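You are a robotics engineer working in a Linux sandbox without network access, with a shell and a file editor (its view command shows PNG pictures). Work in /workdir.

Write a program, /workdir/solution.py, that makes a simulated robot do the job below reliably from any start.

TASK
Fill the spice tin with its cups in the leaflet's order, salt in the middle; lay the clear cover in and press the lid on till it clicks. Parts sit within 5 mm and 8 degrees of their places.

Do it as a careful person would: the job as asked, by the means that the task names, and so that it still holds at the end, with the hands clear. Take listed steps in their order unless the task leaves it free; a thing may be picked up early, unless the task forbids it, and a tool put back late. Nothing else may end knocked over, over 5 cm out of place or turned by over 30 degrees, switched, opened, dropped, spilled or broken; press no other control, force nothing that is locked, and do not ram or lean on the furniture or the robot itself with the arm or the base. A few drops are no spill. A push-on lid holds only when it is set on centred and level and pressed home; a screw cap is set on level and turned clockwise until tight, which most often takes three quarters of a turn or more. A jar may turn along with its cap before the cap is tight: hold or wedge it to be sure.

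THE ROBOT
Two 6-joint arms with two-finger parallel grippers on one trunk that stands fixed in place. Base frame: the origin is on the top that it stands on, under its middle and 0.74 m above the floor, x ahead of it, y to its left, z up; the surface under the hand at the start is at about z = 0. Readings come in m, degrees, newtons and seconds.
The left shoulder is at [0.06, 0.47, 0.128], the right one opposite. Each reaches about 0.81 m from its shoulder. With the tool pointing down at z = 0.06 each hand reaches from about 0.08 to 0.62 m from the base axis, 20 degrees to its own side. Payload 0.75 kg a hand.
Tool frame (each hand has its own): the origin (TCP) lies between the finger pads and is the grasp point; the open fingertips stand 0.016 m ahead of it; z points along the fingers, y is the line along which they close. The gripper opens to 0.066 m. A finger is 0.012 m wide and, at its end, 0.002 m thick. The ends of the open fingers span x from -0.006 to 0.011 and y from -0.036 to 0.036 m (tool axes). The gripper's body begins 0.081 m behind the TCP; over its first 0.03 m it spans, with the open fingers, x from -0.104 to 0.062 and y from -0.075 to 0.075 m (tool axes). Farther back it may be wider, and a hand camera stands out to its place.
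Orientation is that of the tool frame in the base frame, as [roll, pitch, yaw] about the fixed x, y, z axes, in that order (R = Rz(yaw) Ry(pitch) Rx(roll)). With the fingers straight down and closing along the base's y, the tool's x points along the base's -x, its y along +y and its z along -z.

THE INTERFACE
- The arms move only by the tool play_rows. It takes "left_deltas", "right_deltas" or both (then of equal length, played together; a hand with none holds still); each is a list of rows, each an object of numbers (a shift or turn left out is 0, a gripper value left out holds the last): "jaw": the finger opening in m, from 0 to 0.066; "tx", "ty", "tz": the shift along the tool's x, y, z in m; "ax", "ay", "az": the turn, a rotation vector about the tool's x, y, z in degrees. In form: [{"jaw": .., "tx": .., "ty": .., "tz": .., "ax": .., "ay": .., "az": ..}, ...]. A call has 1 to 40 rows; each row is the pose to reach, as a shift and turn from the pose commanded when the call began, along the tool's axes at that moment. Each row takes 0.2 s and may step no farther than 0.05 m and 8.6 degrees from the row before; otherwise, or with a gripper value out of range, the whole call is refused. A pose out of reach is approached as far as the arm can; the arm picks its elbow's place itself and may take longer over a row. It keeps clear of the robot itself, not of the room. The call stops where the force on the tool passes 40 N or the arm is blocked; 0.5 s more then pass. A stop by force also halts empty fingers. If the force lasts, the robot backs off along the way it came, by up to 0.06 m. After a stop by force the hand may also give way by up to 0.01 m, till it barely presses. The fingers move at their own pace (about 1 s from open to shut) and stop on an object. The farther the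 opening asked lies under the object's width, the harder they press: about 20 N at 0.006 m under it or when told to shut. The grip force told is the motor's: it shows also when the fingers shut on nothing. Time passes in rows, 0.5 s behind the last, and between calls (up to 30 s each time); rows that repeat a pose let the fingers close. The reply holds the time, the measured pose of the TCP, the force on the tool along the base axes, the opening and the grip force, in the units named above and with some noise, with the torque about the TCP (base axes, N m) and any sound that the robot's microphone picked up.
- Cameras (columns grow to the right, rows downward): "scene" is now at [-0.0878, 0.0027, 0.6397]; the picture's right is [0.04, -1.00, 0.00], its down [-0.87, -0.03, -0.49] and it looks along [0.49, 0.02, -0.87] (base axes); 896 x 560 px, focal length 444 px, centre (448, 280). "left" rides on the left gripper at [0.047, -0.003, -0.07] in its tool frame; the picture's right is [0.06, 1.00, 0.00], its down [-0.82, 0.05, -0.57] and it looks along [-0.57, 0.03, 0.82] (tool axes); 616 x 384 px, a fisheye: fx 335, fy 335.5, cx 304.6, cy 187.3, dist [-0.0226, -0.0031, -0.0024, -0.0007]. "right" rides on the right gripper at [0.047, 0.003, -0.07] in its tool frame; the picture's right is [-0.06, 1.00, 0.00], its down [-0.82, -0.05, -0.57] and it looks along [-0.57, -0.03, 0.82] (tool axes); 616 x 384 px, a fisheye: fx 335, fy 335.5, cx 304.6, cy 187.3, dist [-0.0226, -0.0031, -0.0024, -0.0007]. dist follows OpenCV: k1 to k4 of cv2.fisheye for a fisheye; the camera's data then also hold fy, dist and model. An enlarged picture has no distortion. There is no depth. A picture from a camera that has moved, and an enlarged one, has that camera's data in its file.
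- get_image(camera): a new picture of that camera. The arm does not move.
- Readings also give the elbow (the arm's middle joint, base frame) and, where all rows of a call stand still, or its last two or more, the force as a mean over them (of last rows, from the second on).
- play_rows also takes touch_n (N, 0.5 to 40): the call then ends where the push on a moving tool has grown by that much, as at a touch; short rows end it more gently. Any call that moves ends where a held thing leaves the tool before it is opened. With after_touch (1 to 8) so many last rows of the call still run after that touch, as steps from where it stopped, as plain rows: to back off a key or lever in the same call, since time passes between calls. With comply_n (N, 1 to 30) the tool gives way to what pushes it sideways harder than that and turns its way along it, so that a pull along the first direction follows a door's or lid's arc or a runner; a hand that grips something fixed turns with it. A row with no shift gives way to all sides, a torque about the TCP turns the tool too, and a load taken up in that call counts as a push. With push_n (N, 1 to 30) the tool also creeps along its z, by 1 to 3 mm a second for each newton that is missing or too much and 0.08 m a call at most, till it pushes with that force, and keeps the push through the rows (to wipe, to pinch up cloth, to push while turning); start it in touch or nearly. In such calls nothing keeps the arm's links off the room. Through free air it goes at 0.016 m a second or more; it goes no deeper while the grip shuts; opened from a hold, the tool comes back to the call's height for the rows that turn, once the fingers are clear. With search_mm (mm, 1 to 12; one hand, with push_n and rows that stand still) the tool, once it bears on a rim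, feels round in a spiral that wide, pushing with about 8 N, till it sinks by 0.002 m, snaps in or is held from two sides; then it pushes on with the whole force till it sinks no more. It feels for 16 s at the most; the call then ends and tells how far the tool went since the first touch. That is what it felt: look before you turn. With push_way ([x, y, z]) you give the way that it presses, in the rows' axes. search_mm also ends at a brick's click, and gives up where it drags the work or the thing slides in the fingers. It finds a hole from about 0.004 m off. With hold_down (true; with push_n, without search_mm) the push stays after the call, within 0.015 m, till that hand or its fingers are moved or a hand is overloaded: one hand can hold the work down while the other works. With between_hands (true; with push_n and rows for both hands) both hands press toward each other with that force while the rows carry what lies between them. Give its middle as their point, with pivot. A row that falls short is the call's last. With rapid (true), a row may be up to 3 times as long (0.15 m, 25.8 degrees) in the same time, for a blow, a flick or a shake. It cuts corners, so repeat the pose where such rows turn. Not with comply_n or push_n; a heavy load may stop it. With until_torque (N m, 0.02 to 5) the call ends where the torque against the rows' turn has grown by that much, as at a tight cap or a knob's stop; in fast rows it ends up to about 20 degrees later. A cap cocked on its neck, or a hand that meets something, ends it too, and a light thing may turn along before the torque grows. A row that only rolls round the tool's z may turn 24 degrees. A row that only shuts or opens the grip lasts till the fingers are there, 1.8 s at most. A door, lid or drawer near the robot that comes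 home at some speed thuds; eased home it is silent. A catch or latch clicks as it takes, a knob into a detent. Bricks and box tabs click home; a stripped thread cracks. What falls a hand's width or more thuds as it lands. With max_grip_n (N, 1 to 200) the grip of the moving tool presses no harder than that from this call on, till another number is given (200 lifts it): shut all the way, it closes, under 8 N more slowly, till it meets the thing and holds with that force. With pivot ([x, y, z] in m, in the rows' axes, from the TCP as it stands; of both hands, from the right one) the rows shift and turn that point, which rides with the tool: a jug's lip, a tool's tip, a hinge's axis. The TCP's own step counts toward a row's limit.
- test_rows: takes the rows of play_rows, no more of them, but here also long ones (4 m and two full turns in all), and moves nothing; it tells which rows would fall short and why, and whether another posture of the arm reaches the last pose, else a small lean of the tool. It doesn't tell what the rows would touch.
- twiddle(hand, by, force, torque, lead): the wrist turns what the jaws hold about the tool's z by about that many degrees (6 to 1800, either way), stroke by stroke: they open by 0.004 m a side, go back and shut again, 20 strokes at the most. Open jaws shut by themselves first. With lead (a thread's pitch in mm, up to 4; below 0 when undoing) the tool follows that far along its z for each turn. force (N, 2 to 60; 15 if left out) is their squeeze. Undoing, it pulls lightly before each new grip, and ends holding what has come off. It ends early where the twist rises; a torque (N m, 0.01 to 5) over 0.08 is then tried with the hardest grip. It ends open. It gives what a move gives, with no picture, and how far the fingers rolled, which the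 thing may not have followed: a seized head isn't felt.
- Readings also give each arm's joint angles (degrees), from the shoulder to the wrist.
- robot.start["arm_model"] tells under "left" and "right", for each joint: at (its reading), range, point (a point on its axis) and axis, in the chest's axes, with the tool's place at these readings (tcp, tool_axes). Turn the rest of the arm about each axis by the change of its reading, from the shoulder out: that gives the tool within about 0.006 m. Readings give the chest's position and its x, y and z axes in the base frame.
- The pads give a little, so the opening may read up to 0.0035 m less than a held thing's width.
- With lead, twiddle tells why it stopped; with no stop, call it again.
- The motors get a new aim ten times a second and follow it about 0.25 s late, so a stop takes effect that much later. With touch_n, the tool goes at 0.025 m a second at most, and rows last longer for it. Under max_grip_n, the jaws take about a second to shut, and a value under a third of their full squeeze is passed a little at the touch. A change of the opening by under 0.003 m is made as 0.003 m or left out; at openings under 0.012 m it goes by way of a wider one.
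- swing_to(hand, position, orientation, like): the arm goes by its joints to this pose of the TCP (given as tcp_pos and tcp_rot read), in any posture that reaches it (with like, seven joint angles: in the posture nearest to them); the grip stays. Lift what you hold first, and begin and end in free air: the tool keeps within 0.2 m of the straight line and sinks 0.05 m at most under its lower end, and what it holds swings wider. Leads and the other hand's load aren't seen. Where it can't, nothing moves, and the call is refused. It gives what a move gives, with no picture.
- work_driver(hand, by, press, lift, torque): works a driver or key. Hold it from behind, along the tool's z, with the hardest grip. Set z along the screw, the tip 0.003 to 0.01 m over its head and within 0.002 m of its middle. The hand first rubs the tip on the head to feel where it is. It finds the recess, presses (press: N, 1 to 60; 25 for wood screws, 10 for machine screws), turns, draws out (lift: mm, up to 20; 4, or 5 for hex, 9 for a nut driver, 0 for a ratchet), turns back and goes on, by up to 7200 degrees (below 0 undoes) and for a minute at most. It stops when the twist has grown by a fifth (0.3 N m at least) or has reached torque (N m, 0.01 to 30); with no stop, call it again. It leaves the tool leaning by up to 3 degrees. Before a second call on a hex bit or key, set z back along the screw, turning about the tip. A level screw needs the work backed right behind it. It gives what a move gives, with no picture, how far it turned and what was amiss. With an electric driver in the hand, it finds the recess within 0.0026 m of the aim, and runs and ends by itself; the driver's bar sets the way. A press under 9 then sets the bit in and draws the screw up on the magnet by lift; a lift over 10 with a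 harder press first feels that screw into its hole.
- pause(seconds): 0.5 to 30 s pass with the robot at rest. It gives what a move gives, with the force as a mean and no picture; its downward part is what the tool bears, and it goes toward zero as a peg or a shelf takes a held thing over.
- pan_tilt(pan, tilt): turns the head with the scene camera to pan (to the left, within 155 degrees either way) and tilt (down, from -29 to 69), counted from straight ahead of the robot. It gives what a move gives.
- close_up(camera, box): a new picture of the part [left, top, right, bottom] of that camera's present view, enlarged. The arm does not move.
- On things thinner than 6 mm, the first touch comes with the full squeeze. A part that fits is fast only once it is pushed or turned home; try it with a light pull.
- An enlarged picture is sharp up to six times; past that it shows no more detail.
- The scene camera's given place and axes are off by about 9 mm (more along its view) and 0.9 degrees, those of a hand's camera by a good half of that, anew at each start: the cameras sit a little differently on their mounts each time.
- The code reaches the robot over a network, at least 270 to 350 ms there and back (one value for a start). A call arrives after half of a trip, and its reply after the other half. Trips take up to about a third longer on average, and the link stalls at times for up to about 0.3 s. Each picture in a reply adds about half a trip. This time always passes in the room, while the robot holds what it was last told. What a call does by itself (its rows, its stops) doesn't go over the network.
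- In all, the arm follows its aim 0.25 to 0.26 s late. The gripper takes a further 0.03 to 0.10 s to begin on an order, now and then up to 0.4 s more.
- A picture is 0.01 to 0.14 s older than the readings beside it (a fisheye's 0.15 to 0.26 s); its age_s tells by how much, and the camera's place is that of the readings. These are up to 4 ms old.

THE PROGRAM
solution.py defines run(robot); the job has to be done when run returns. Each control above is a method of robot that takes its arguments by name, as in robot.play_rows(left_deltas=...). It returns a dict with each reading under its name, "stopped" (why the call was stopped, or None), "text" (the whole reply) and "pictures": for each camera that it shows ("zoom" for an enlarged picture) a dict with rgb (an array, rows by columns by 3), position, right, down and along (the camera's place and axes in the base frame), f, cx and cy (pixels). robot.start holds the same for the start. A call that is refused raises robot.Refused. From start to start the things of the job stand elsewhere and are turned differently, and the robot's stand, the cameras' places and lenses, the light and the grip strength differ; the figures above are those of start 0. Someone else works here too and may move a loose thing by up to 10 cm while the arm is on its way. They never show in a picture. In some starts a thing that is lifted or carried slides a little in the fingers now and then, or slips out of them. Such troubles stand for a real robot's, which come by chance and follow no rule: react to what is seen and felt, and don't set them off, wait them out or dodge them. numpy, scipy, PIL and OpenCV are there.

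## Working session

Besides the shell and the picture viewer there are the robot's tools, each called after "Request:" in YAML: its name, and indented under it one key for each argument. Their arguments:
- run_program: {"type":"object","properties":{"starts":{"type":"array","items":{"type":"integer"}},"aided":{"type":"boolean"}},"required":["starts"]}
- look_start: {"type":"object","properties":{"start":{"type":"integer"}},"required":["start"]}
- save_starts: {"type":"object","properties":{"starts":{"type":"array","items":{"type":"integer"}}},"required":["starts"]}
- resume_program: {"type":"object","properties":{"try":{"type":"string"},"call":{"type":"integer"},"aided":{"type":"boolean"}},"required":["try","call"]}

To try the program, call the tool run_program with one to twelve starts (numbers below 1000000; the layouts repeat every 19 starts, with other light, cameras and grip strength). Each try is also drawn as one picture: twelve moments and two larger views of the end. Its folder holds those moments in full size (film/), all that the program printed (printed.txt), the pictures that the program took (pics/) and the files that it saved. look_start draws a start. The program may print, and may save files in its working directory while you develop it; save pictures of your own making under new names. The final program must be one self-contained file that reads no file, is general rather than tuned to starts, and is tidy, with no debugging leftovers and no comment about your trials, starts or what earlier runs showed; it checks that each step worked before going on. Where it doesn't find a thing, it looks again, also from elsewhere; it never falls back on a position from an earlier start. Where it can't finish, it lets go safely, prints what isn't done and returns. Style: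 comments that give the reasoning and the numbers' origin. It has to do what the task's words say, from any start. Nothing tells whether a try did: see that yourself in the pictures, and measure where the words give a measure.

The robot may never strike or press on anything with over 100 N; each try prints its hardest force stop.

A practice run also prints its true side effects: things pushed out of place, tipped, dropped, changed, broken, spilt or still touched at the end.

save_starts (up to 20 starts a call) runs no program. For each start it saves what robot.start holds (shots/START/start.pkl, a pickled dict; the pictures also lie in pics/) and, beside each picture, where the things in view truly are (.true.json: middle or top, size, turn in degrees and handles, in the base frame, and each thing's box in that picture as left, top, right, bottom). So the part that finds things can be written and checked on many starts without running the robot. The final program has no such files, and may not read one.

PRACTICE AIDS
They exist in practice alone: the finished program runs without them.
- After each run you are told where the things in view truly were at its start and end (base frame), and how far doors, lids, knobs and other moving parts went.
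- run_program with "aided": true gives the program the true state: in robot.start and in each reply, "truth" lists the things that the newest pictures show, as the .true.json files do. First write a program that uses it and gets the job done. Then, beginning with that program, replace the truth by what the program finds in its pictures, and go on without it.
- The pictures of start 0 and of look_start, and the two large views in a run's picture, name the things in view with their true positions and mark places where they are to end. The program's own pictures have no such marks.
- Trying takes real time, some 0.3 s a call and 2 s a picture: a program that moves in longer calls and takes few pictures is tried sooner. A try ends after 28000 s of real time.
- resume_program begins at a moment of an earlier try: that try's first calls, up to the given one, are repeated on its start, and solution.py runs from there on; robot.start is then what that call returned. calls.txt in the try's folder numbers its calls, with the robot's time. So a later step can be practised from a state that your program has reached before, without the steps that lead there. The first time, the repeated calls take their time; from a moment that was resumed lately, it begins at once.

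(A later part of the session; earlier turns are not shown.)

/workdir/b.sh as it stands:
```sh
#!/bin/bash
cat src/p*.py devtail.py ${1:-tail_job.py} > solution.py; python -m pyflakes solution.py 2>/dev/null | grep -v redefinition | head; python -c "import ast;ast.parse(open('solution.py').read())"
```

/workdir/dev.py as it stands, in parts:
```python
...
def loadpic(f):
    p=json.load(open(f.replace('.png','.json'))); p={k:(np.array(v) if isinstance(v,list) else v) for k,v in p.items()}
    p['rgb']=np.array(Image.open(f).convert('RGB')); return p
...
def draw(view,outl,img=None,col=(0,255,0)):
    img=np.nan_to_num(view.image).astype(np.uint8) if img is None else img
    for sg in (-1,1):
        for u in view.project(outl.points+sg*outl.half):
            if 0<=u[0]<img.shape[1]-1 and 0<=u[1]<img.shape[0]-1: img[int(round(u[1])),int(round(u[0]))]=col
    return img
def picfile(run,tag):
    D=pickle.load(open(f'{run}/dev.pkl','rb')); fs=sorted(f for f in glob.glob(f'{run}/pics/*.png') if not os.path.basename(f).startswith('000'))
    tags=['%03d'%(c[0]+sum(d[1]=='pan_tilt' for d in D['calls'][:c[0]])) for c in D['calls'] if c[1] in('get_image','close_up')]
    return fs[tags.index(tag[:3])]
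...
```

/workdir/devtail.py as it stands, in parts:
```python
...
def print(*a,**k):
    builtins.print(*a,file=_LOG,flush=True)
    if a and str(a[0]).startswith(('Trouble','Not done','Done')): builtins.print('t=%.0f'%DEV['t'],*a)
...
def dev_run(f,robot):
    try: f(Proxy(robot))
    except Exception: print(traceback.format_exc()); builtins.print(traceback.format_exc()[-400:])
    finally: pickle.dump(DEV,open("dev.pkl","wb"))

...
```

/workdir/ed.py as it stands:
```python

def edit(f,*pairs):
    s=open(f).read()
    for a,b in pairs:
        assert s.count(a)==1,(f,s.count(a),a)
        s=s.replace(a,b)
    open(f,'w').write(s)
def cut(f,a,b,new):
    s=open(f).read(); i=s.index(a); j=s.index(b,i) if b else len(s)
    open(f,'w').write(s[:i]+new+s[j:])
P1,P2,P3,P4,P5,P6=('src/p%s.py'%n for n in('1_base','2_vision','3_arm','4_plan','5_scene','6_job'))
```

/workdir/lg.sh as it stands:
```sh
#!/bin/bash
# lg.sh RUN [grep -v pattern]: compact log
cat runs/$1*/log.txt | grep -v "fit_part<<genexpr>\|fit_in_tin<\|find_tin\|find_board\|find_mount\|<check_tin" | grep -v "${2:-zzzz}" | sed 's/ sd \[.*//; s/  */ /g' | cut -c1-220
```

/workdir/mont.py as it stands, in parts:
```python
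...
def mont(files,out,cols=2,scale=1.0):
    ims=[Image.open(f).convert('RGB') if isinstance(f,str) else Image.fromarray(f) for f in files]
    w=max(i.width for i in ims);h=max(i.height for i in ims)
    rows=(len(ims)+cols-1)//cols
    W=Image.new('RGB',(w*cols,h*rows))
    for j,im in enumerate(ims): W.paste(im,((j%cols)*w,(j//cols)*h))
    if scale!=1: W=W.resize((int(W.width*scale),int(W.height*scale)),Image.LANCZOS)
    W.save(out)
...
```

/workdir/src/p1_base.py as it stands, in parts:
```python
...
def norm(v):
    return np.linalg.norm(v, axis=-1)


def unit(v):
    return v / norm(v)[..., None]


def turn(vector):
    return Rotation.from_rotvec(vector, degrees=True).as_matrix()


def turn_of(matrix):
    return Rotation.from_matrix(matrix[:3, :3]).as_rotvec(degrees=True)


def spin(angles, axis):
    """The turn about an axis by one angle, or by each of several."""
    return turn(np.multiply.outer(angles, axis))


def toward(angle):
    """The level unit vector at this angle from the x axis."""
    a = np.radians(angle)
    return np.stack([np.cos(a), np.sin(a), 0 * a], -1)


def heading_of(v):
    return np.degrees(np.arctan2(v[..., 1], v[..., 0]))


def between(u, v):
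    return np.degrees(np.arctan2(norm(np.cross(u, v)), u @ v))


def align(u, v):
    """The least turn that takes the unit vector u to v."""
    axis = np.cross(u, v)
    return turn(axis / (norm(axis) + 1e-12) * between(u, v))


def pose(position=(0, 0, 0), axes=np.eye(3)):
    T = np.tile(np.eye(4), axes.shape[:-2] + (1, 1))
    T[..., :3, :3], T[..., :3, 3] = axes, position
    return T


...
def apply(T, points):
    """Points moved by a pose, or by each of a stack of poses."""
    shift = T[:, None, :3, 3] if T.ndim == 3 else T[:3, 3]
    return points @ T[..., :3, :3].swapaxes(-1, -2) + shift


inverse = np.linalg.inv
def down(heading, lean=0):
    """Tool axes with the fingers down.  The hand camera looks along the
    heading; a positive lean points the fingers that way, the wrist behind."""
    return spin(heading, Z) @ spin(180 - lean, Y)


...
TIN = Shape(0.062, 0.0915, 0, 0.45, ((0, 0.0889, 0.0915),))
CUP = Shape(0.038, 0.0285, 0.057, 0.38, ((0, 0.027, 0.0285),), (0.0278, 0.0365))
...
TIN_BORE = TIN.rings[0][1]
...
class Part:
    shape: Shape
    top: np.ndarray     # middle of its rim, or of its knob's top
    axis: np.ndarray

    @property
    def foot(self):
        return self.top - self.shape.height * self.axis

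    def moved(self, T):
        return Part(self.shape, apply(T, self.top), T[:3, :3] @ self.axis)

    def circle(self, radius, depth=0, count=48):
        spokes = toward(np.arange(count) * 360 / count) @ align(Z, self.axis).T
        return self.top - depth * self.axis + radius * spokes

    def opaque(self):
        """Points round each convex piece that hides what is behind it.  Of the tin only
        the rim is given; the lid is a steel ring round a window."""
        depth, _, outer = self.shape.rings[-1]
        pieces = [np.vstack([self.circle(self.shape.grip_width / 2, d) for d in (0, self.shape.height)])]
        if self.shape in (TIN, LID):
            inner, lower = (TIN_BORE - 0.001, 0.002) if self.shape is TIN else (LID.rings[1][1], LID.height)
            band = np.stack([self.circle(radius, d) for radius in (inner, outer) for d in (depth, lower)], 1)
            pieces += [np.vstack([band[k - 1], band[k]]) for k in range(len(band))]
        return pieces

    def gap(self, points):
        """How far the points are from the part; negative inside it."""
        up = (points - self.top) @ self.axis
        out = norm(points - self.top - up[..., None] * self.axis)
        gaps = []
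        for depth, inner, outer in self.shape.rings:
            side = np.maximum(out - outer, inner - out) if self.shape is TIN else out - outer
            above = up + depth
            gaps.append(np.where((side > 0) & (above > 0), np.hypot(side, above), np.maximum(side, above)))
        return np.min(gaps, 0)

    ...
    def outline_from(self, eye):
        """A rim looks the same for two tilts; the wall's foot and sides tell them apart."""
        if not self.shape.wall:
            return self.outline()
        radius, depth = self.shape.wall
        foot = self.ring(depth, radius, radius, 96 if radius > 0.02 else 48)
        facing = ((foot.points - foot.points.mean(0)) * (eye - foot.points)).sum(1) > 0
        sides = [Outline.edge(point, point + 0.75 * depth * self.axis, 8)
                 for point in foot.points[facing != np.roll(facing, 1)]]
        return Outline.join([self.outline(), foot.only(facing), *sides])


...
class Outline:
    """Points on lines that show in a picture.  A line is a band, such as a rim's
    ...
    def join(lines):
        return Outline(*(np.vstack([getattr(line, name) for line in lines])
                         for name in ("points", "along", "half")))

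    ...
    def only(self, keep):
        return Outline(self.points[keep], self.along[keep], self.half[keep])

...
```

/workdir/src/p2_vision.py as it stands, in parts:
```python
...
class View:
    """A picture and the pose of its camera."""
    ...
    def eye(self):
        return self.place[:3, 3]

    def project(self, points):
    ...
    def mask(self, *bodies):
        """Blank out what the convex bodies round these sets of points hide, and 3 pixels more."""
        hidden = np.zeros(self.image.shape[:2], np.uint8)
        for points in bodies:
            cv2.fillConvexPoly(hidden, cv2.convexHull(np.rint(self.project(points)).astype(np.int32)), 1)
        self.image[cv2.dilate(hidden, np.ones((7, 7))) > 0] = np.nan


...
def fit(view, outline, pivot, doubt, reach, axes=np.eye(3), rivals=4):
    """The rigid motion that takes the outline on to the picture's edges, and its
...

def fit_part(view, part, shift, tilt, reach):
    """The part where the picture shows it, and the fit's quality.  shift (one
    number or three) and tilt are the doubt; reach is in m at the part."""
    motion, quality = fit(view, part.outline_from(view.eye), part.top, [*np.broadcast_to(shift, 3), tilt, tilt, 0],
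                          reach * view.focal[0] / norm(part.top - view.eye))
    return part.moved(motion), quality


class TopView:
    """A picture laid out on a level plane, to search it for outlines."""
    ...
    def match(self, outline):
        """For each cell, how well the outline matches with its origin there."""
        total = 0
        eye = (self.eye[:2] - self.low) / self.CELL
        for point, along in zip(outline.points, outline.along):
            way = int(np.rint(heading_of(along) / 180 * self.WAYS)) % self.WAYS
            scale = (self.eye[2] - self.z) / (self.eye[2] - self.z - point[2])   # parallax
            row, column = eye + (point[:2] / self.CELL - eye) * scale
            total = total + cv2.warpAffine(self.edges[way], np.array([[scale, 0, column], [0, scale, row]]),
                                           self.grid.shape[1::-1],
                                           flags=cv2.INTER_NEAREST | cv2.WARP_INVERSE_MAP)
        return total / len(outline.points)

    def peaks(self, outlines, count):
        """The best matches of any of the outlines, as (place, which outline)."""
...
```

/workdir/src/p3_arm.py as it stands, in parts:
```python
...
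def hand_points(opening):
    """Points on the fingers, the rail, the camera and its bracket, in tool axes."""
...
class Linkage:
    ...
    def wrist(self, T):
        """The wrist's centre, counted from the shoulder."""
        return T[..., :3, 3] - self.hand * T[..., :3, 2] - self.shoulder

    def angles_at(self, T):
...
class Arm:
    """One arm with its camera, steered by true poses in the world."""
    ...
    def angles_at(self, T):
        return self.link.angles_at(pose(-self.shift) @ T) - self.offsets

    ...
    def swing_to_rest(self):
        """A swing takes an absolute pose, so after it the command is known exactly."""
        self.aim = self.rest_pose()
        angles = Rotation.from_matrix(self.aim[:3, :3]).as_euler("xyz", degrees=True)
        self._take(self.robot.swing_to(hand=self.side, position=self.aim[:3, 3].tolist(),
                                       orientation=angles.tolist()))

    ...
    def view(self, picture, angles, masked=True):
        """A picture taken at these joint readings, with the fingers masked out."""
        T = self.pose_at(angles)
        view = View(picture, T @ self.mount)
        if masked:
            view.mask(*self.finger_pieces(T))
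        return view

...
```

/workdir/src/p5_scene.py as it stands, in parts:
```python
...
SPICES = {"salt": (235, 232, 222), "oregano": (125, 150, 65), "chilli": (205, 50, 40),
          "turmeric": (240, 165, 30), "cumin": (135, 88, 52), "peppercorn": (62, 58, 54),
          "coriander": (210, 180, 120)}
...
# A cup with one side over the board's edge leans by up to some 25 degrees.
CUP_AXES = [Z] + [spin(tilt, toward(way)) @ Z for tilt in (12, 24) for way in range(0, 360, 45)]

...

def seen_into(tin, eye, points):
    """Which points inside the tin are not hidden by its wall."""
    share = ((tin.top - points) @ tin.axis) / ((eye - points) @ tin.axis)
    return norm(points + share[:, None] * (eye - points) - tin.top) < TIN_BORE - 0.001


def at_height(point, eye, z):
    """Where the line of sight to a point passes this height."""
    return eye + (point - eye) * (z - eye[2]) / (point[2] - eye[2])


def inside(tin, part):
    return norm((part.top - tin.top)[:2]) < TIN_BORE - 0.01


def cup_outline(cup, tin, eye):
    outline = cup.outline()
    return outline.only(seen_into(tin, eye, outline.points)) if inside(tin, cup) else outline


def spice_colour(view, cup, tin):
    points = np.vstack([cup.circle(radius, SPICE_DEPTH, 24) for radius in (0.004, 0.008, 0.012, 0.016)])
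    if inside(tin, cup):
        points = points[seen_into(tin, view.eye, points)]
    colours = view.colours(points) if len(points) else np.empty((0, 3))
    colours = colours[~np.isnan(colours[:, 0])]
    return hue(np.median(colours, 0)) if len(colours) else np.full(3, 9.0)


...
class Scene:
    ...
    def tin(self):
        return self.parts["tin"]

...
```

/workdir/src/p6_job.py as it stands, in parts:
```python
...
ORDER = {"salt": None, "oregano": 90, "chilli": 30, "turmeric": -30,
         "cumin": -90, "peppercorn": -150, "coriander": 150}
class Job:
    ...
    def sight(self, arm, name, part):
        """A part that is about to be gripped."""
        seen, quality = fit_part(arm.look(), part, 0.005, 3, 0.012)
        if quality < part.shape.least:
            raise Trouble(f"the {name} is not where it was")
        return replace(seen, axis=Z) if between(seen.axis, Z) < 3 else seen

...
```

```bash
cd /workdir && grep -A1 "TRUE" runs/020_start16/log.txt | grep -v "^--" | sed -n '9,14p' | sed 's/ z35 t0//g; s/ z54.0 t0//g'; ./lg.sh 020_start11 | awk '/^lid right/{n++} n==1' | sed -n '8,60p' | grep -v "check_hold" | cut -c1-120 | sed 's/ way.*//'; ./lg.sh 020_start11 | awk '/^lid right/{n++} n==2' | grep "held\|left\|sight_tin\|press\|heard" | cut -c1-120
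```

```text
   TRUE tin [ 0.27  -0.005  0.043] | salt r1 a135.0 | turm r59 a-31.8 | chil r58 a30.1 | oreg r59 a92.9 | cumi r60 a-91.9
   SEEN salt r1.6 a154.5 | oreg r59.3 a92.5 | chil r58.0 a29.5 | turm r59.0 a-32.5 | cumi r61.0 a-93.2
   TRUE tin [ 0.27  -0.005  0.043] | salt r1 a135.0 | turm r58 a-28.8 | chil r58 a30.1 | oreg r59 a92.9 | cumi r57 a-93.0
   SEEN salt r1.6 a154.5 | oreg r59.3 a92.5 | chil r58.0 a29.5 | turm r58.0 a-29.4 | cumi r58.2 a-93.9
   TRUE tin [ 0.27  -0.005  0.043] | salt r1 a135.0 | turm r58 a-28.8 | chil r58 a30.1 | oreg r59 a92.9 | pepp r58 a-153.4 | cumi r57 a-93.0
   SEEN salt r1.6 a155.0 | oreg r59.3 a92.5 | chil r58.0 a29.5 | turm r57.9 a-29.4 | cumi r58.2 a-93.9 | pepp r59.3 a-154.2
 step[328] z 77.1 err r,t,z [ 0.6 -0.2 -2.8] rot [-0. 0.3 0.3]
 held lid [ 3.1 -0.2 4.7] axis [-9.8 -0.6] op 0.0272
place 105.0 0 0.1295134473946009
 held lid [ 3.6 -0.1 8.8] axis [-9.9 -0.6] op 0.0272
 fit 334_right sight_tin<measured q 0.66 shift [ 0.3 -0.2 1. ] turn [-0.5 0.5 0.3]
 step[333] z 126.2 err r,t,z [ 0.5 -0.6 -3.3] rot [-0.2 0.3 -0.1]
 held lid [ 3.7 -0.1 8.5] axis [-9.7 -0.5] op 0.0272
 fit 336_right sight_tin<measured q 0.64 shift [ 0.2 -0.3 1. ] turn [-0.5 0.4 0.3]
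 step[335] z 122.6 err r,t,z [-0.1 -0.9 -2.4] rot [-0.1 0.3 -0.1]
 step[336] z 121.3 err r,t,z [-0.5 -0. -3.7] rot [-0.1 0.5 -0.1]
 step[337] z 121.0 err r,t,z [-0.7 0.4 -4. ] rot [-0.1 0.5 0. ]
 step[338] z 121.9 err r,t,z [-0.1 -1.6 -3.2] rot [ 0.1 0.3 -0.1]
 step[339] z 118.5 err r,t,z [ 0.3 -1.9 4.2] rot [-0.3 -0.6 -0.1]
 step[340] z 116.8 err r,t,z [ 0.1 -1.1 3.6] rot [-0.1 -0.4 0.2]
 step[341] z 116.7 err r,t,z [ 0.5 -1.1 4.8] rot [-0. -0.5 0.1]
 held lid [4. 0.1 7.8] axis [-9.1 1.7] op 0.0272
left 0.00568990954488495
 step[344] z 124.1 err r,t,z [-0.5 0.1 -4. ] rot [0.2 0.4 0.3]
 held lid [3.6 0. 8.2] axis [-9.6 1.5] op 0.0272
 fit 347_right sight_tin<measured q 0.61 shift [0.4 0.3 0.9] turn [-0.6 0.4 0.3]
 step[346] z 124.3 err r,t,z [ 0.4 -1.4 -0.2] rot [-0.2 0.1 -0. ]
 step[347] z 124.7 err r,t,z [ 0.6 -0.1 0.1] rot [-0. -0.1 -0. ]
 step[348] z 116.5 err r,t,z [ 0.8 -0.2 1.8] rot [-0.1 -0. 0. ]
 step[349] z 116.4 err r,t,z [ 0.7 -0.2 4.9] rot [-0.1 -0.6 -0.2]
 step[350] z 116.5 err r,t,z [ 0.3 -0.3 5. ] rot [-0. -0.6 -0.1]
 step[351] z 116.1 err r,t,z [ 0.3 -0.4 4.6] rot [ 0.1 -0.5 -0.1]
 held lid [4. 0.2 7.4] axis [-7.2 2.8] op 0.0273
left 0.005702039819072746
 step[354] z 124.8 err r,t,z [-0.7 0. -2.8] rot [0.1 0.4 0.4]
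 held lid [3.6 0.1 7.6] axis [-7.8 2.7] op 0.0273
 fit 357_right sight_tin<measured q 0.63 shift [0.5 0.3 1.1] turn [-0.6 0.5 0.4]
 step[356] z 124.5 err r,t,z [ 0.9 -1.1 0.4] rot [-0.2 -0.1 -0. ]
 step[357] z 123.6 err r,t,z [ 0.8 -0.7 -0.4] rot [-0.1 -0. -0. ]
 step[358] z 123.2 err r,t,z [ 0.7 -0.6 -0.8] rot [-0.1 0.1 0. ]
 step[359] z 123.0 err r,t,z [ 0.7 -1.4 -1.1] rot [-0.2 0.1 -0. ]
 step[360] z 116.5 err r,t,z [ 0. -0.7 2.6] rot [-0.1 -0.4 -0. ]
 step[361] z 115.4 err r,t,z [ 0. -0.4 3.9] rot [ 0.1 -0.3 -0. ]
 step[362] z 115.2 err r,t,z [ 0. -0.4 4.8] rot [ 0.1 -0.3 -0. ]
 held lid [4.1 0.4 6.9] axis [-7.8 4.9] op 0.0274
left 0.005112498322386846
 step[365] z 126.5 err r,t,z [ 0.8 -0.2 -0.6] rot [0. 0.1 0.6]
Trouble: the lid catches on something on its
 step[366] z 141.7 err r,t,z [ 0.1 -0.8 -1.7] rot [-0.1 0.2 -0.1]
 step[377] z 113.7 err r,t,z [ 0.8 -0.2 0.1] rot [-0.1 -0.1 -0. ]
 step[378] z 83.8 err r,t,z [ 0.8 -0.9 0.1] rot [ 0.1 0.2 -0. ]
 held lid [ 3.1 -0.2 4.7] axis [-9. -0.6] op 0.0272
 held lid [ 2.5 -0.2 5.2] axis [-9.8 -0.7] op 0.0272
 fit 411_right sight_tin<measured q 0.66 shift [ 0.4 -0.1 0.8] turn [-0.4 0.5 0.3]
 held lid [3.1 0.1 4.7] axis [-9.1 -0.3] op 0.0272
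 fit 416_right sight_tin<measured q 0.68 shift [0.3 0.2 1.1] turn [-0.5 0.4 0.3]
 held lid [3.3 0.1 4.5] axis [-6.1 0.4] op 0.0272
left 0.005803361140535451
 held lid [ 2.9 -0.1 4.9] axis [-6.6 0.2] op 0.0272
 fit 423_right sight_tin<measured q 0.65 shift [0.5 0.1 1.2] turn [-0.5 0.4 0.3]
left 0.0028445645440302314
press 0.004 7.2 [0.2671 0.0482 0.1101]
press 0.008 13.9 [0.2672 0.0484 0.11 ]
press 0.012 16.9 [0.2674 0.0487 0.1095]
 [430] heard: snap
press 0.016 17.8 [0.267 0.0481 0.1081]
```

Request:
look_start:
  start: 10

```text
t: 0.0
left_tcp_pos: [0.3087, 0.1704, 0.2351]
left_tcp_rot: [179.3, -0.6, 179.7]
left_ft_force: [-0.3, 0.0, 0.8]
left_moment: [-0.02, -0.01, -0.04]
left_opening: 0.0661
left_gripper_force: 0.1
left_joint angles: [50.3, 6.5, 0.0, 80.6, 0.0, 93.9, 50.0]
left_elbow: [0.12, 0.3979, 0.4192]
right_tcp_pos: [0.3512, -0.0375, 0.2293]
right_tcp_rot: [-178.9, -0.7, -179.8]
right_ft_force: [-0.6, -0.6, -0.5]
right_moment: [-0.06, 0.04, 0.0]
right_opening: 0.0661
right_gripper_force: 0.1
right_joint angles: [56.1, 49.4, 0.0, 10.3, 0.0, 121.5, 55.8]
right_elbow: [0.2089, -0.2489, 0.278]
chest position: [0.0002, 0.0001, 0.1279]
chest axes: [[1.0, 0.0, 0.0], [0.0, 1.0, 0.0], [0.0, 0.0, 1.0]]
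head pan, tilt: [-19.2, 63.5]
pictures: runs/021_start10/pics/000_scene.png, runs/021_start10/pics/000_right.png, runs/021_start10/pics/000_left.png
```

View /workdir/runs/021_start10/pics/000_scene.png

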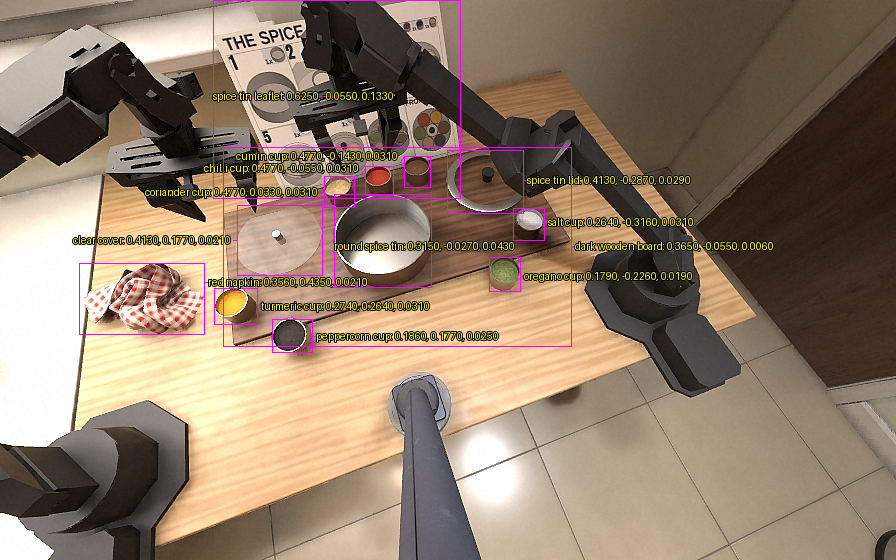

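```bash
cd /workdir && python - <<'EOF'
import json,glob
for s in (10,0):
    f=sorted(glob.glob(f'shots/{s}/pics/*scene*.true.json'))[0]
    d=json.load(open(f)); print({k:v for k,v in d.items() if k!='things'}); print([t for t in d['things'] if 'tin' in t['name'] or 'salt' in t['name']][:2])
EOF
```

```text
{'time_s': 0.0}
[{'name': 'round spice tin', 'centre': [0.315, -0.027, 0.043], 'size': [0.183, 0.183, 0.062], 'yaw': 81.0, 'tilt': 0, 'foot_top_z': [0.012, 0.074], 'box': [334, 194, 431, 287]}, {'name': 'salt cup', 'centre': [0.264, -0.316, 0.031], 'size': [0.057, 0.057, 0.038], 'yaw': -102.0, 'tilt': 0, 'foot_top_z': [0.012, 0.05], 'box': [513, 208, 544, 240]}]
{'time_s': 0.0}
[{'name': 'round spice tin', 'centre': [0.32, -0.005, 0.043], 'size': [0.183, 0.183, 0.062], 'yaw': -90.0, 'tilt': 0, 'foot_top_z': [0.012, 0.074], 'box': [407, 180, 524, 292]}, {'name': 'salt cup', 'centre': [0.186, -0.249, 0.025], 'size': [0.057, 0.057, 0.038], 'yaw': 154.0, 'tilt': 16, 'foot_top_z': [-0.003, 0.054], 'box': [602, 302, 648, 342]}]
```

```bash
cd /workdir && python - <<'EOF'
from dev import *
for r in sorted(glob.glob('runs/020*')):
    D=pickle.load(open(f'{r}/dev.pkl','rb'))
    for n,name,kw,rep in D['calls']:
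        if name=='play_rows':
            side='left' if 'left_deltas' in kw else 'right'
            rows=kw[side+'_deltas']; p=np.array(rep[side+'_tcp_pos'])
            if rows[0].get('jaw')==0: t0=rep['t']; n0=n; p0=p
            if rep['stopped']: print(r[-7:],'dt %.1f'%(rep['t']-t0),'calls',n-n0,'row',rep['stopped'].split()[3],'of',len(rows),'from',p0.round(2),'moved xy %.3f z %.3f'%(norm((p-p0)[:2]),(p-p0)[2]))
EOF
for r in runs/020* runs/018*; do awk '/^lid (right|left)/{f=1} f&&/^left/{printf "%.4f ",$2} /snap/{printf "snap "} END{if(f)print ""}' $r/log.txt; done
cat > tail_base.py <<'EOF'
def _go(robot):
    arm=Arm(robot,'right'); arm.swing_to_rest()
    out=[]
    for az in (20,60):
      for yaw in (0,90,150,180):
        for lean in (-20,0,20,40):
            lo,hi=0.06,0.3
            def P(r): return pose(arm.link.shoulder*[1,1,0]+r*toward(az)+0.03*Z,down(az-yaw,lean))
            why=''
            for _ in range(6):
                r=(lo+hi)/2; c=inverse(arm.aim)@P(r)
                t=robot.test_rows(right_deltas=[dict(zip(("tx","ty","tz","ax","ay","az"),map(float,np.r_[c[:3,3],turn_of(c)])))])['text']
                if 'every row' in t: hi=r
                else: lo=r; why=t.split('(row 1:')[-1][:28]
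            pts=apply(P(hi),hand_points(0.066))-arm.link.shoulder*[1,1,0]; k=norm(pts[:,:2]).argmin()
            builtins.print(az,yaw,lean,'r %.3f'%hi,'near %.3f z %.3f'%(norm(pts[k,:2]),pts[k,2]),'wr %.3f'%norm(arm.link.wrist(P(hi))[:2]),arm.link.angles_at(P(hi))[[0,1,2,4,5]].round(0),why,file=_LOG,flush=True)
def run(robot): dev_run(_go,robot)
EOF
./b.sh tail_base.py
```

```text
start10 dt 3.9 calls 3 row 6 of 6 from [ 0.18 -0.23  0.03] moved xy 0.003 z 0.100
start10 dt 6.6 calls 4 row 8 of 16 from [ 0.17 -0.25  0.03] moved xy 0.123 z 0.092
start11 dt 6.1 calls 4 row 5 of 14 from [0.22 0.22 0.05] moved xy 0.046 z 0.091
start16 dt 4.3 calls 3 row 6 of 6 from [ 0.43 -0.01  0.05] moved xy 0.001 z 0.093
start16 dt 3.9 calls 3 row 5 of 6 from [0.12 0.2  0.04] moved xy 0.001 z 0.097
_start8 dt 2.2 calls 1 row 4 of 4 from [0.26 0.11 0.05] moved xy 0.000 z 0.025
_start8 dt 3.1 calls 3 row 1 of 6 from [0.25 0.18 0.05] moved xy 0.004 z 0.021
_start8 dt 2.3 calls 1 row 6 of 6 from [0.31 0.   0.06] moved xy 0.001 z 0.048
_start8 dt 4.7 calls 3 row 5 of 5 from [0.32 0.   0.06] moved xy 0.014 z 0.071
0.0057 0.0057 0.0051 0.0058 0.0028 snap 
0.0031 snap 
0.0027 snap 
snap 0.0019 
0.0023 snap 
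0.0062 0.0034 snap 
0.0031 snap 
```

Request:
run_program:
  starts: [5]

```text
start 5: the program ran to its end; ended at 76 s after 193 calls; force stops 0; side effects: none; picture: runs/022_start5/film.png
truly, at the start (base frame, m): round spice tin middle [0.32, -0.055, 0.043], turned -90.0 degrees; salt cup middle [0.178, -0.345, 0.019], turned 102.0 degrees; turmeric cup middle [0.214, 0.249, 0.031], turned 5.0 degrees; chilli cup middle [0.477, -0.055, 0.031], turned -90.0 degrees; oregano cup middle [0.191, -0.209, 0.026], turned -108.0 degrees; coriander cup middle [0.477, 0.033, 0.031], turned -90.0 degrees; peppercorn cup middle [0.262, 0.135, 0.031], turned 22.0 degrees; cumin cup middle [0.477, -0.143, 0.031], turned -90.0 degrees; clear cover middle [0.413, 0.177, 0.021], turned -90.0 degrees; spice tin lid middle [0.413, -0.287, 0.029], turned -90.0 degrees; dark wooden board middle [0.365, -0.055, 0.006], turned -90.0 degrees; spice tin leaflet middle [0.625, -0.055, 0.133], turned -90.0 degrees; red napkin middle [0.356, 0.435, 0.021], its own corners [[0.315, 0.455, 0.001], [0.341, 0.335, 0.003], [0.331, 0.495, 0.03], [0.366, 0.523, 0.001]], 20% lying open
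truly, at the end (base frame, m): round spice tin middle [0.32, -0.055, 0.043], turned -90.0 degrees; salt cup middle [0.178, -0.345, 0.019], turned 102.0 degrees; turmeric cup middle [0.214, 0.249, 0.031], turned 5.0 degrees; chilli cup middle [0.477, -0.055, 0.031], turned -90.0 degrees; oregano cup middle [0.191, -0.209, 0.026], turned -108.0 degrees; coriander cup middle [0.477, 0.033, 0.031], turned -90.0 degrees; peppercorn cup middle [0.262, 0.135, 0.031], turned 22.0 degrees; cumin cup middle [0.477, -0.143, 0.031], turned -90.0 degrees; clear cover middle [0.413, 0.177, 0.021], turned -90.0 degrees; spice tin lid middle [0.413, -0.287, 0.029], turned -90.0 degrees; dark wooden board middle [0.365, -0.055, 0.006], turned -90.0 degrees; red napkin middle [0.356, 0.435, 0.021], its own corners [[0.315, 0.455, 0.001], [0.341, 0.335, 0.003], [0.331, 0.495, 0.03], [0.366, 0.523, 0.001]], 20% lying open; spice tin leaflet middle [0.625, -0.055, 0.133], turned -90.0 degrees
```

```bash
cd /workdir && cat runs/022*/log.txt | sed 's/  */ /g'
```

```text
20 0 -20 r 0.124 near 0.091 z 0.115 wr 0.192 [ 20. 93. 139. 64. -0.] the arm would meet the robo
20 0 0 r 0.139 near 0.080 z 0.098 wr 0.139 [ 20. 108. 147. 51. -0.] the arm would meet the robo
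20 0 20 r 0.195 near 0.102 z 0.112 wr 0.127 [ 20. 108. 150. 28. -0.] the arm would meet the robo
20 0 40 r 0.221 near 0.105 z 0.074 wr 0.093 [ 20. 107. 160. 2. -180.] the arm would meet the robo
20 90 -20 r 0.176 near 0.101 z 0.115 wr 0.189 [ -1. 94. 140. 54. 53.] the arm would meet the robo
20 90 0 r 0.176 near 0.104 z 0.111 wr 0.176 [ 20. 99. 141. 48. 90.] the arm would meet the robo
20 90 20 r 0.176 near 0.101 z 0.115 wr 0.189 [ 41. 94. 140. 54. 127.] the arm would meet the robo
20 90 40 r 0.180 near 0.110 z 0.108 wr 0.221 [ 55. 81. 136. 65. 149.] the arm would meet the robo
20 150 -20 r 0.184 near 0.071 z 0.121 wr 0.129 [ 5. 108. 150. 36. 116.] the arm would meet the robo
20 150 0 r 0.165 near 0.071 z 0.120 wr 0.165 [ 20. 101. 143. 49. 150.] the arm would meet the robo
20 150 20 r 0.150 near 0.082 z 0.150 wr 0.212 [ 29. 89. 135. 63. 164.] the arm would meet the robo
20 150 40 r 0.143 near 0.112 z 0.166 wr 0.262 [ 34. 75. 128. 76. 170.] the arm would meet the robo
20 180 -20 r 0.221 near 0.080 z 0.121 wr 0.153 [ 20. 102. 146. 26. 180.] joint 6 at its end (1 is at
20 180 0 r 0.300 near 0.196 z 0.120 wr 0.300 [ 20. 76. 117. 49. 180.] joint 6 at its end (1 is at
20 180 20 r 0.300 near 0.233 z 0.150 wr 0.368 [ 20. 64. 103. 72. 180.] joint 6 at its end (1 is at
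20 180 40 r 0.300 near 0.278 z 0.166 wr 0.428 [ 20. 51. 89. 92. -180.] joint 6 at its end (1 is at
60 0 -20 r 0.124 near 0.091 z 0.115 wr 0.192 [ 60. 93. 139. 64. -0.] the arm would meet the robo
60 0 0 r 0.143 near 0.083 z 0.098 wr 0.143 [ 60. 107. 146. 50. 0.] the arm would meet the robo
60 0 20 r 0.191 near 0.098 z 0.112 wr 0.123 [ 60. 109. 151. 28. -0.] the arm would meet the robo
60 0 40 r 0.225 near 0.109 z 0.074 wr 0.097 [ 60. 106. 159. 3. 180.] the arm would meet the robo
60 90 -20 r 0.180 near 0.105 z 0.115 wr 0.193 [ 39. 93. 139. 54. 54.] the arm would meet the robo
60 90 0 r 0.180 near 0.108 z 0.111 wr 0.180 [ 60. 98. 140. 48. 90.] the arm would meet the robo
60 90 20 r 0.221 near 0.146 z 0.115 wr 0.232 [ 77. 86. 132. 53. 123.] the arm would meet the robo
60 90 40 r 0.300 near 0.227 z 0.108 wr 0.326 [ 83. 66. 114. 66. 138.] the arm would meet the robo
60 150 -20 r 0.217 near 0.097 z 0.121 wr 0.162 [ 48. 99. 144. 32. 118.] the arm would meet the robo
60 150 0 r 0.169 near 0.075 z 0.120 wr 0.169 [ 60. 100. 142. 48. 150.] the arm would meet the robo
60 150 20 r 0.161 near 0.093 z 0.150 wr 0.223 [ 69. 87. 133. 63. 164.] the arm would meet the robo
60 150 40 r 0.157 near 0.127 z 0.166 wr 0.276 [ 73. 72. 125. 77. 170.] the arm would meet the robo
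60 180 -20 r 0.300 near 0.157 z 0.121 wr 0.232 [ 60. 86. 132. 24. 180.] joint 6 at its end (1 is at
60 180 0 r 0.300 near 0.196 z 0.120 wr 0.300 [ 60. 76. 117. 49. 180.] joint 6 at its end (1 is at
60 180 20 r 0.300 near 0.233 z 0.150 wr 0.368 [ 60. 64. 103. 72. 180.] joint 6 at its end (1 is at
60 180 40 r 0.300 near 0.278 z 0.166 wr 0.428 [ 60. 51. 89. 92. 180.] joint 6 at its end (1 is at
```

```bash
cd /workdir
rm -f pics/a.png; python - <<'EOF'
from dev import *
import re
errs=[]
for f in glob.glob('runs/020*/log.txt'):
    L=[l for l in open(f) if 'SEEN' in l]
    prev=set()
    for l in L:
        for n,r,a in re.findall(r'(\w{4}) r([\d.]+) a([-\d.]+)',l):
            if n in prev: continue
            prev.add(n); A=[v for k,v in ORDER.items() if k[:4]==n][0]
            errs.append(norm(float(r)*toward(float(a))-(0 if A is None else 58.7*toward(A))))
print(np.percentile(errs,[10,25,50,75,90,95,100]).round(1),len(errs))
fs=sorted(glob.glob('runs/020_start13/pics/*zoom.png'))
z=sorted(glob.glob('runs/009_start1/pics/*zoom.png')); print(z)
mont([fs[-3],fs[-1],sorted(glob.glob('runs/020_start10/pics/*scene.png'))[-1],z[-1]],'pics/a.png',2,1.0)
EOF
```

```text
[0.8 1.2 1.7 2.1 2.5 3.4 6.2] 59
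['runs/009_start1/pics/006_zoom.png', 'runs/009_start1/pics/007_zoom.png', 'runs/009_start1/pics/008_zoom.png', 'runs/009_start1/pics/009_zoom.png', 'runs/009_start1/pics/010_zoom.png']
```

View /workdir/pics/a.png

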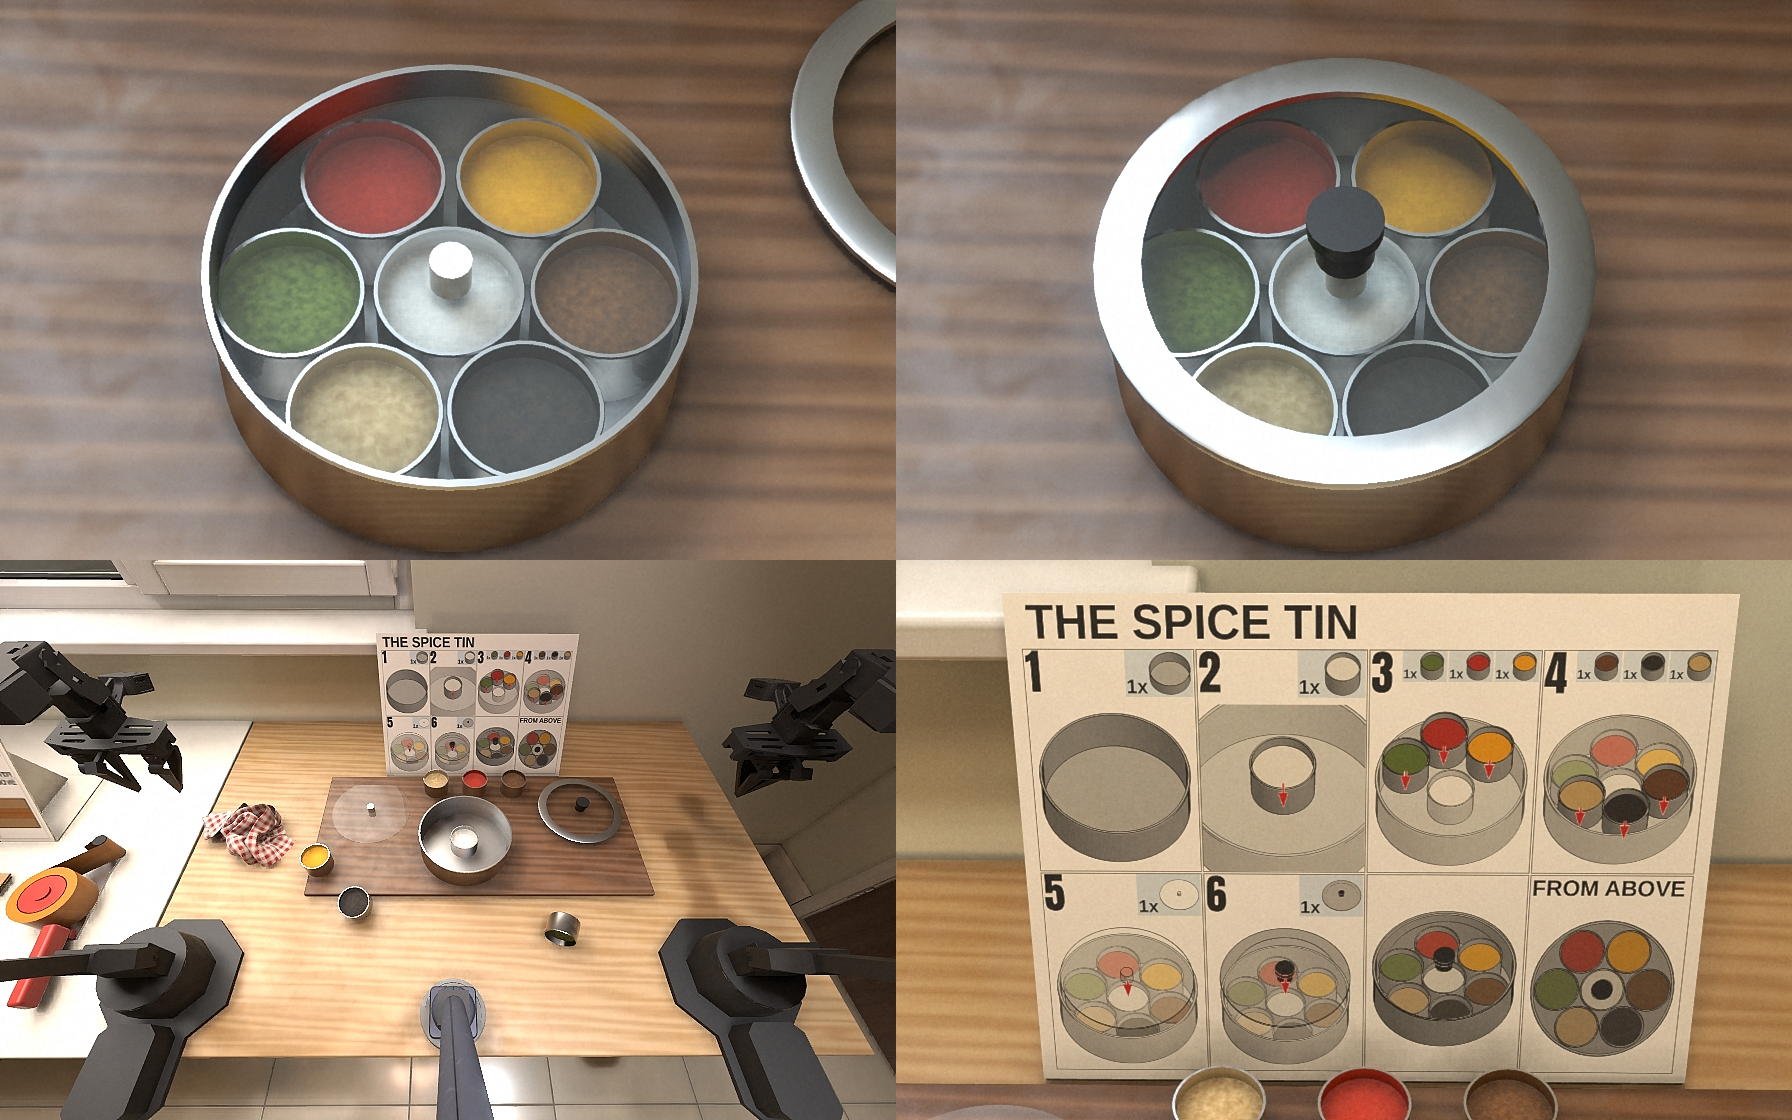

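```bash
cd /workdir && mkdir -p old && cp -r src old/src_020 && python - <<'EOF'
from ed import *
edit(P1,
('''    axis = np.cross(u, v)
    return turn(axis / (norm(axis) + 1e-12) * between(u, v))
''','''    return turn(unit(np.cross(u, v) + 1e-12 * Y) * between(u, v))
'''),
('''    def moved(self, T):
        return Part(self.shape, apply(T, self.top), T[:3, :3] @ self.axis)
''','''    @property
    def middle(self):
        return (self.top + self.foot) / 2

    @property
    def tilt(self):
        return between(self.axis, Z)

    @property
    def lowest(self):
        return min(self.top[2], self.foot[2]) - self.shape.radius * norm(self.axis[:2])

    def flipped(self):
        return Part(self.shape, self.foot, -self.axis)

    def moved(self, T):
        return Part(self.shape, apply(T, self.top), T[:3, :3] @ self.axis)
'''),
('''            above = up + depth
''','''            above = np.maximum(up + depth, -up - self.shape.height)
'''),
('''        return Outline.join([self.outline(), foot.only(facing), *sides])
''','''        over = (eye - self.top) @ self.axis     # a fallen cup may show its foot, or neither end
        return Outline.join([self.outline() if over > 0 else self.outline().only(facing),
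                             foot if over < -depth else foot.only(facing), *sides])
'''),
('''        pieces = [np.vstack([self.circle(self.shape.grip_width / 2, d) for d in (0, self.shape.height)])]
''','''        pieces = []
        if self.shape is not TIN:
            pieces += [np.vstack([self.circle(self.shape.grip_width / 2, d) for d in (0, self.shape.height)])]
'''),
)
edit(P2,
('''def fit_part(view, part, shift, tilt, reach):
    """The part where the picture shows it, and the fit's quality.  shift (one
    number or three) and tilt are the doubt; reach is in m at the part."""
    motion, quality = fit(view, part.outline_from(view.eye), part.top, [*np.broadcast_to(shift, 3), tilt, tilt, 0],
                          reach * view.focal[0] / norm(part.top - view.eye))
    return part.moved(motion), quality
''','''def past(tin, eye, points):
    """Which points the tin's wall does not hide."""
    share = np.maximum((tin.top[2] - points[:, 2]) / (eye[2] - points[:, 2]), 0)
    rays = points + np.linspace(0, 1, 8)[:, None, None] * share[:, None] * (eye - points)
    radii = norm((rays - tin.top)[..., :2])
    return (radii.max(0) < TIN_BORE - 0.001) | (radii.min(0) > TIN.radius) | (share == 0)


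def fit_part(view, part, shift, tilt, reach, tin=None):
    """The part where the picture shows it, and the fit's quality.  shift (one number or
    three) and tilt are the doubt; reach is in m at the part.  A tin may hide some of it."""
    outline = part.outline_from(view.eye)
    shown = past(tin, view.eye, outline.points) if tin else np.ones(len(outline.points), bool)
    if shown.mean() < 0.2:
        return part, 0
    axes = np.eye(3) if part.tilt < 45 else align(Z, part.axis)
    motion, quality = fit(view, outline.only(shown), part.top, [*np.broadcast_to(shift, 3), tilt, tilt, 0],
                          reach * view.focal[0] / norm(part.top - view.eye), axes)
    return part.moved(motion), quality * min(shown.mean() / 0.5, 1)
'''),
('''        for point, along in zip(outline.points, outline.along):
            way = int(np.rint(heading_of(along) / 180 * self.WAYS)) % self.WAYS
''','''        sight = self.grid.mean((0, 1)) - self.eye
        for point, along in zip(outline.points, outline.along):
            way = int(np.rint(heading_of(along - along[2] / sight[2] * sight) / 180 * self.WAYS)) % self.WAYS
'''),
)
s=open(P2).read()+'''

def leaning(tilts, ways):
    return [spin(tilt, toward(way)) @ Z for tilt in tilts for way in np.arange(ways) * 360 / ways]


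def search_fallen(view, shape, low, high, tin, others):
    """A part that may lie any way up, in the tin or on something: (quality, part).  It is
    searched for by its whole outline, and must neither sink into the table nor into others."""
    centre = np.r_[np.add(low[:2], high[:2]) / 2, 0.05]
    top_view = TopView(view, np.array(low[:2]) - shape.radius, np.array(high[:2]) + shape.radius, centre[2])
    axes = [Z] + (leaning([22], 8) + leaning([45, 68, 90], 16) if shape is CUP else leaning([10, 20], 8))
    guesses = [Part(shape, rise * Z + shape.height / 2 * axis, axis)
               for rise in (-0.02, 0.005, 0.03) for axis in axes]
    outlines = [guess.outline_from(view.eye - centre).only(slice(None, None, 3)) for guess in guesses]
    found = [(0, None)]
    for place, which in top_view.peaks(outlines, 20):
        part = guesses[which].moved(pose(place))
        for doubt in ((0.01, 8, 0.008), (0.005, 4, 0.003)):     # the silhouette changes with the pose
            part, quality = fit_part(view, part, *doubt, tin)
        if -0.012 < part.lowest < 0.085 and all(other.gap(part.middle) > 0.004 for other in [tin, *others]):
            found.append((quality, part))
    return max(found, key=lambda entry: entry[0])
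'''
open(P2,'w').write(s)
cut(P5,'def seen_into','def at_height','')
edit(P5,('''CUP_AXES = [Z] + [spin(tilt, toward(way)) @ Z for tilt in (12, 24) for way in range(0, 360, 45)]''','''CUP_AXES = [Z] + leaning([12, 24], 8)'''),
('''    return outline.only(seen_into(tin, eye, outline.points)) if inside(tin, cup) else outline''','''    return outline.only(past(tin, eye, outline.points))'''),
('''    if inside(tin, cup):
        points = points[seen_into(tin, view.eye, points)]
''','''    points = points[past(tin, view.eye, points)]
'''))
EOF
cat > tf.py <<'EOF'
from dev import *
# fallen-cup search on the drop pictures
ims=[]; cases=[]
def tp(t): return Part(CUP,np.array(t['centre'])+0.019*Z,Z)
for r in sorted(glob.glob('runs/019*')):
    D=pickle.load(open(r+'/dev.pkl','rb')); others=[]; off=None
    for tag,place,name,T,tintop in D['views']:
        p=loadpic(picfile(r,tag)); v=View(p,place); tin=Part(TIN,tintop,Z)
        off=tintop-np.array(T['round spice tin']['centre'])-0.031*Z
        t=T[name+' cup']
        std=[tp(T[n+' cup']).moved(pose(off)) for n in SPICES if n!=name and T[n+' cup']['tilt']==0]
        for o in std+others: v.mask(*o.opaque())
        v.mask(*tin.opaque())
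        if t['tilt']==0 or norm((np.array(t['centre'])+off-tintop)[:2])>0.16: continue
        t0=time.time(); q,c=search_fallen(v,CUP,tintop-0.14,tintop+0.14,tin,std+others)
        e=(c.middle-off-t['centre'])*1e3
        print(r[-6:],name,'q %.2f'%q,'err',e.round(1),'tilt %.0f true %d'%(c.tilt,t['tilt']),'head %.0f'%heading_of(c.axis),'%.1fs'%(time.time()-t0))
        others.append(c); cases.append((picfile(r,tag),place,c,tin,name))
        img=draw(v,c.outline_from(v.eye),p['rgb'].copy()); u=v.project(c.middle).astype(int)
        img=np.pad(img,((120,120),(120,120),(0,0)))[u[1]+30:u[1]+210,u[0]+30:u[0]+210]; ims.append(img)
pickle.dump([(f,pl,c.top,c.axis,t.top,n) for f,pl,c,t,n in cases],open('cases.pkl','wb'))
mont(ims,'pics/a.png',4,1.8)
EOF
rm -f pics/a.png; python tf.py
```

```text
start3 chilli q 0.65 err [ 34.5 -60.9  22.6] tilt 46 true 90 head -0 1.9s
start3 turmeric q 0.63 err [-154.7  143.6    0.1] tilt 65 true 88 head -0 1.9s
start3 cumin q 0.59 err [59.3 91.6 -4.3] tilt 90 true 64 head -31 2.1s
start3 coriander q 0.66 err [176.3  87.7  31.2] tilt 46 true 88 head 0 2.0s
start4 chilli q 0.74 err [ -5.  -65.1  56.4] tilt 49 true 88 head 0 2.2s
start4 cumin q 0.61 err [-95.2 -17.2 -11.5] tilt 69 true 88 head 1 2.2s
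```

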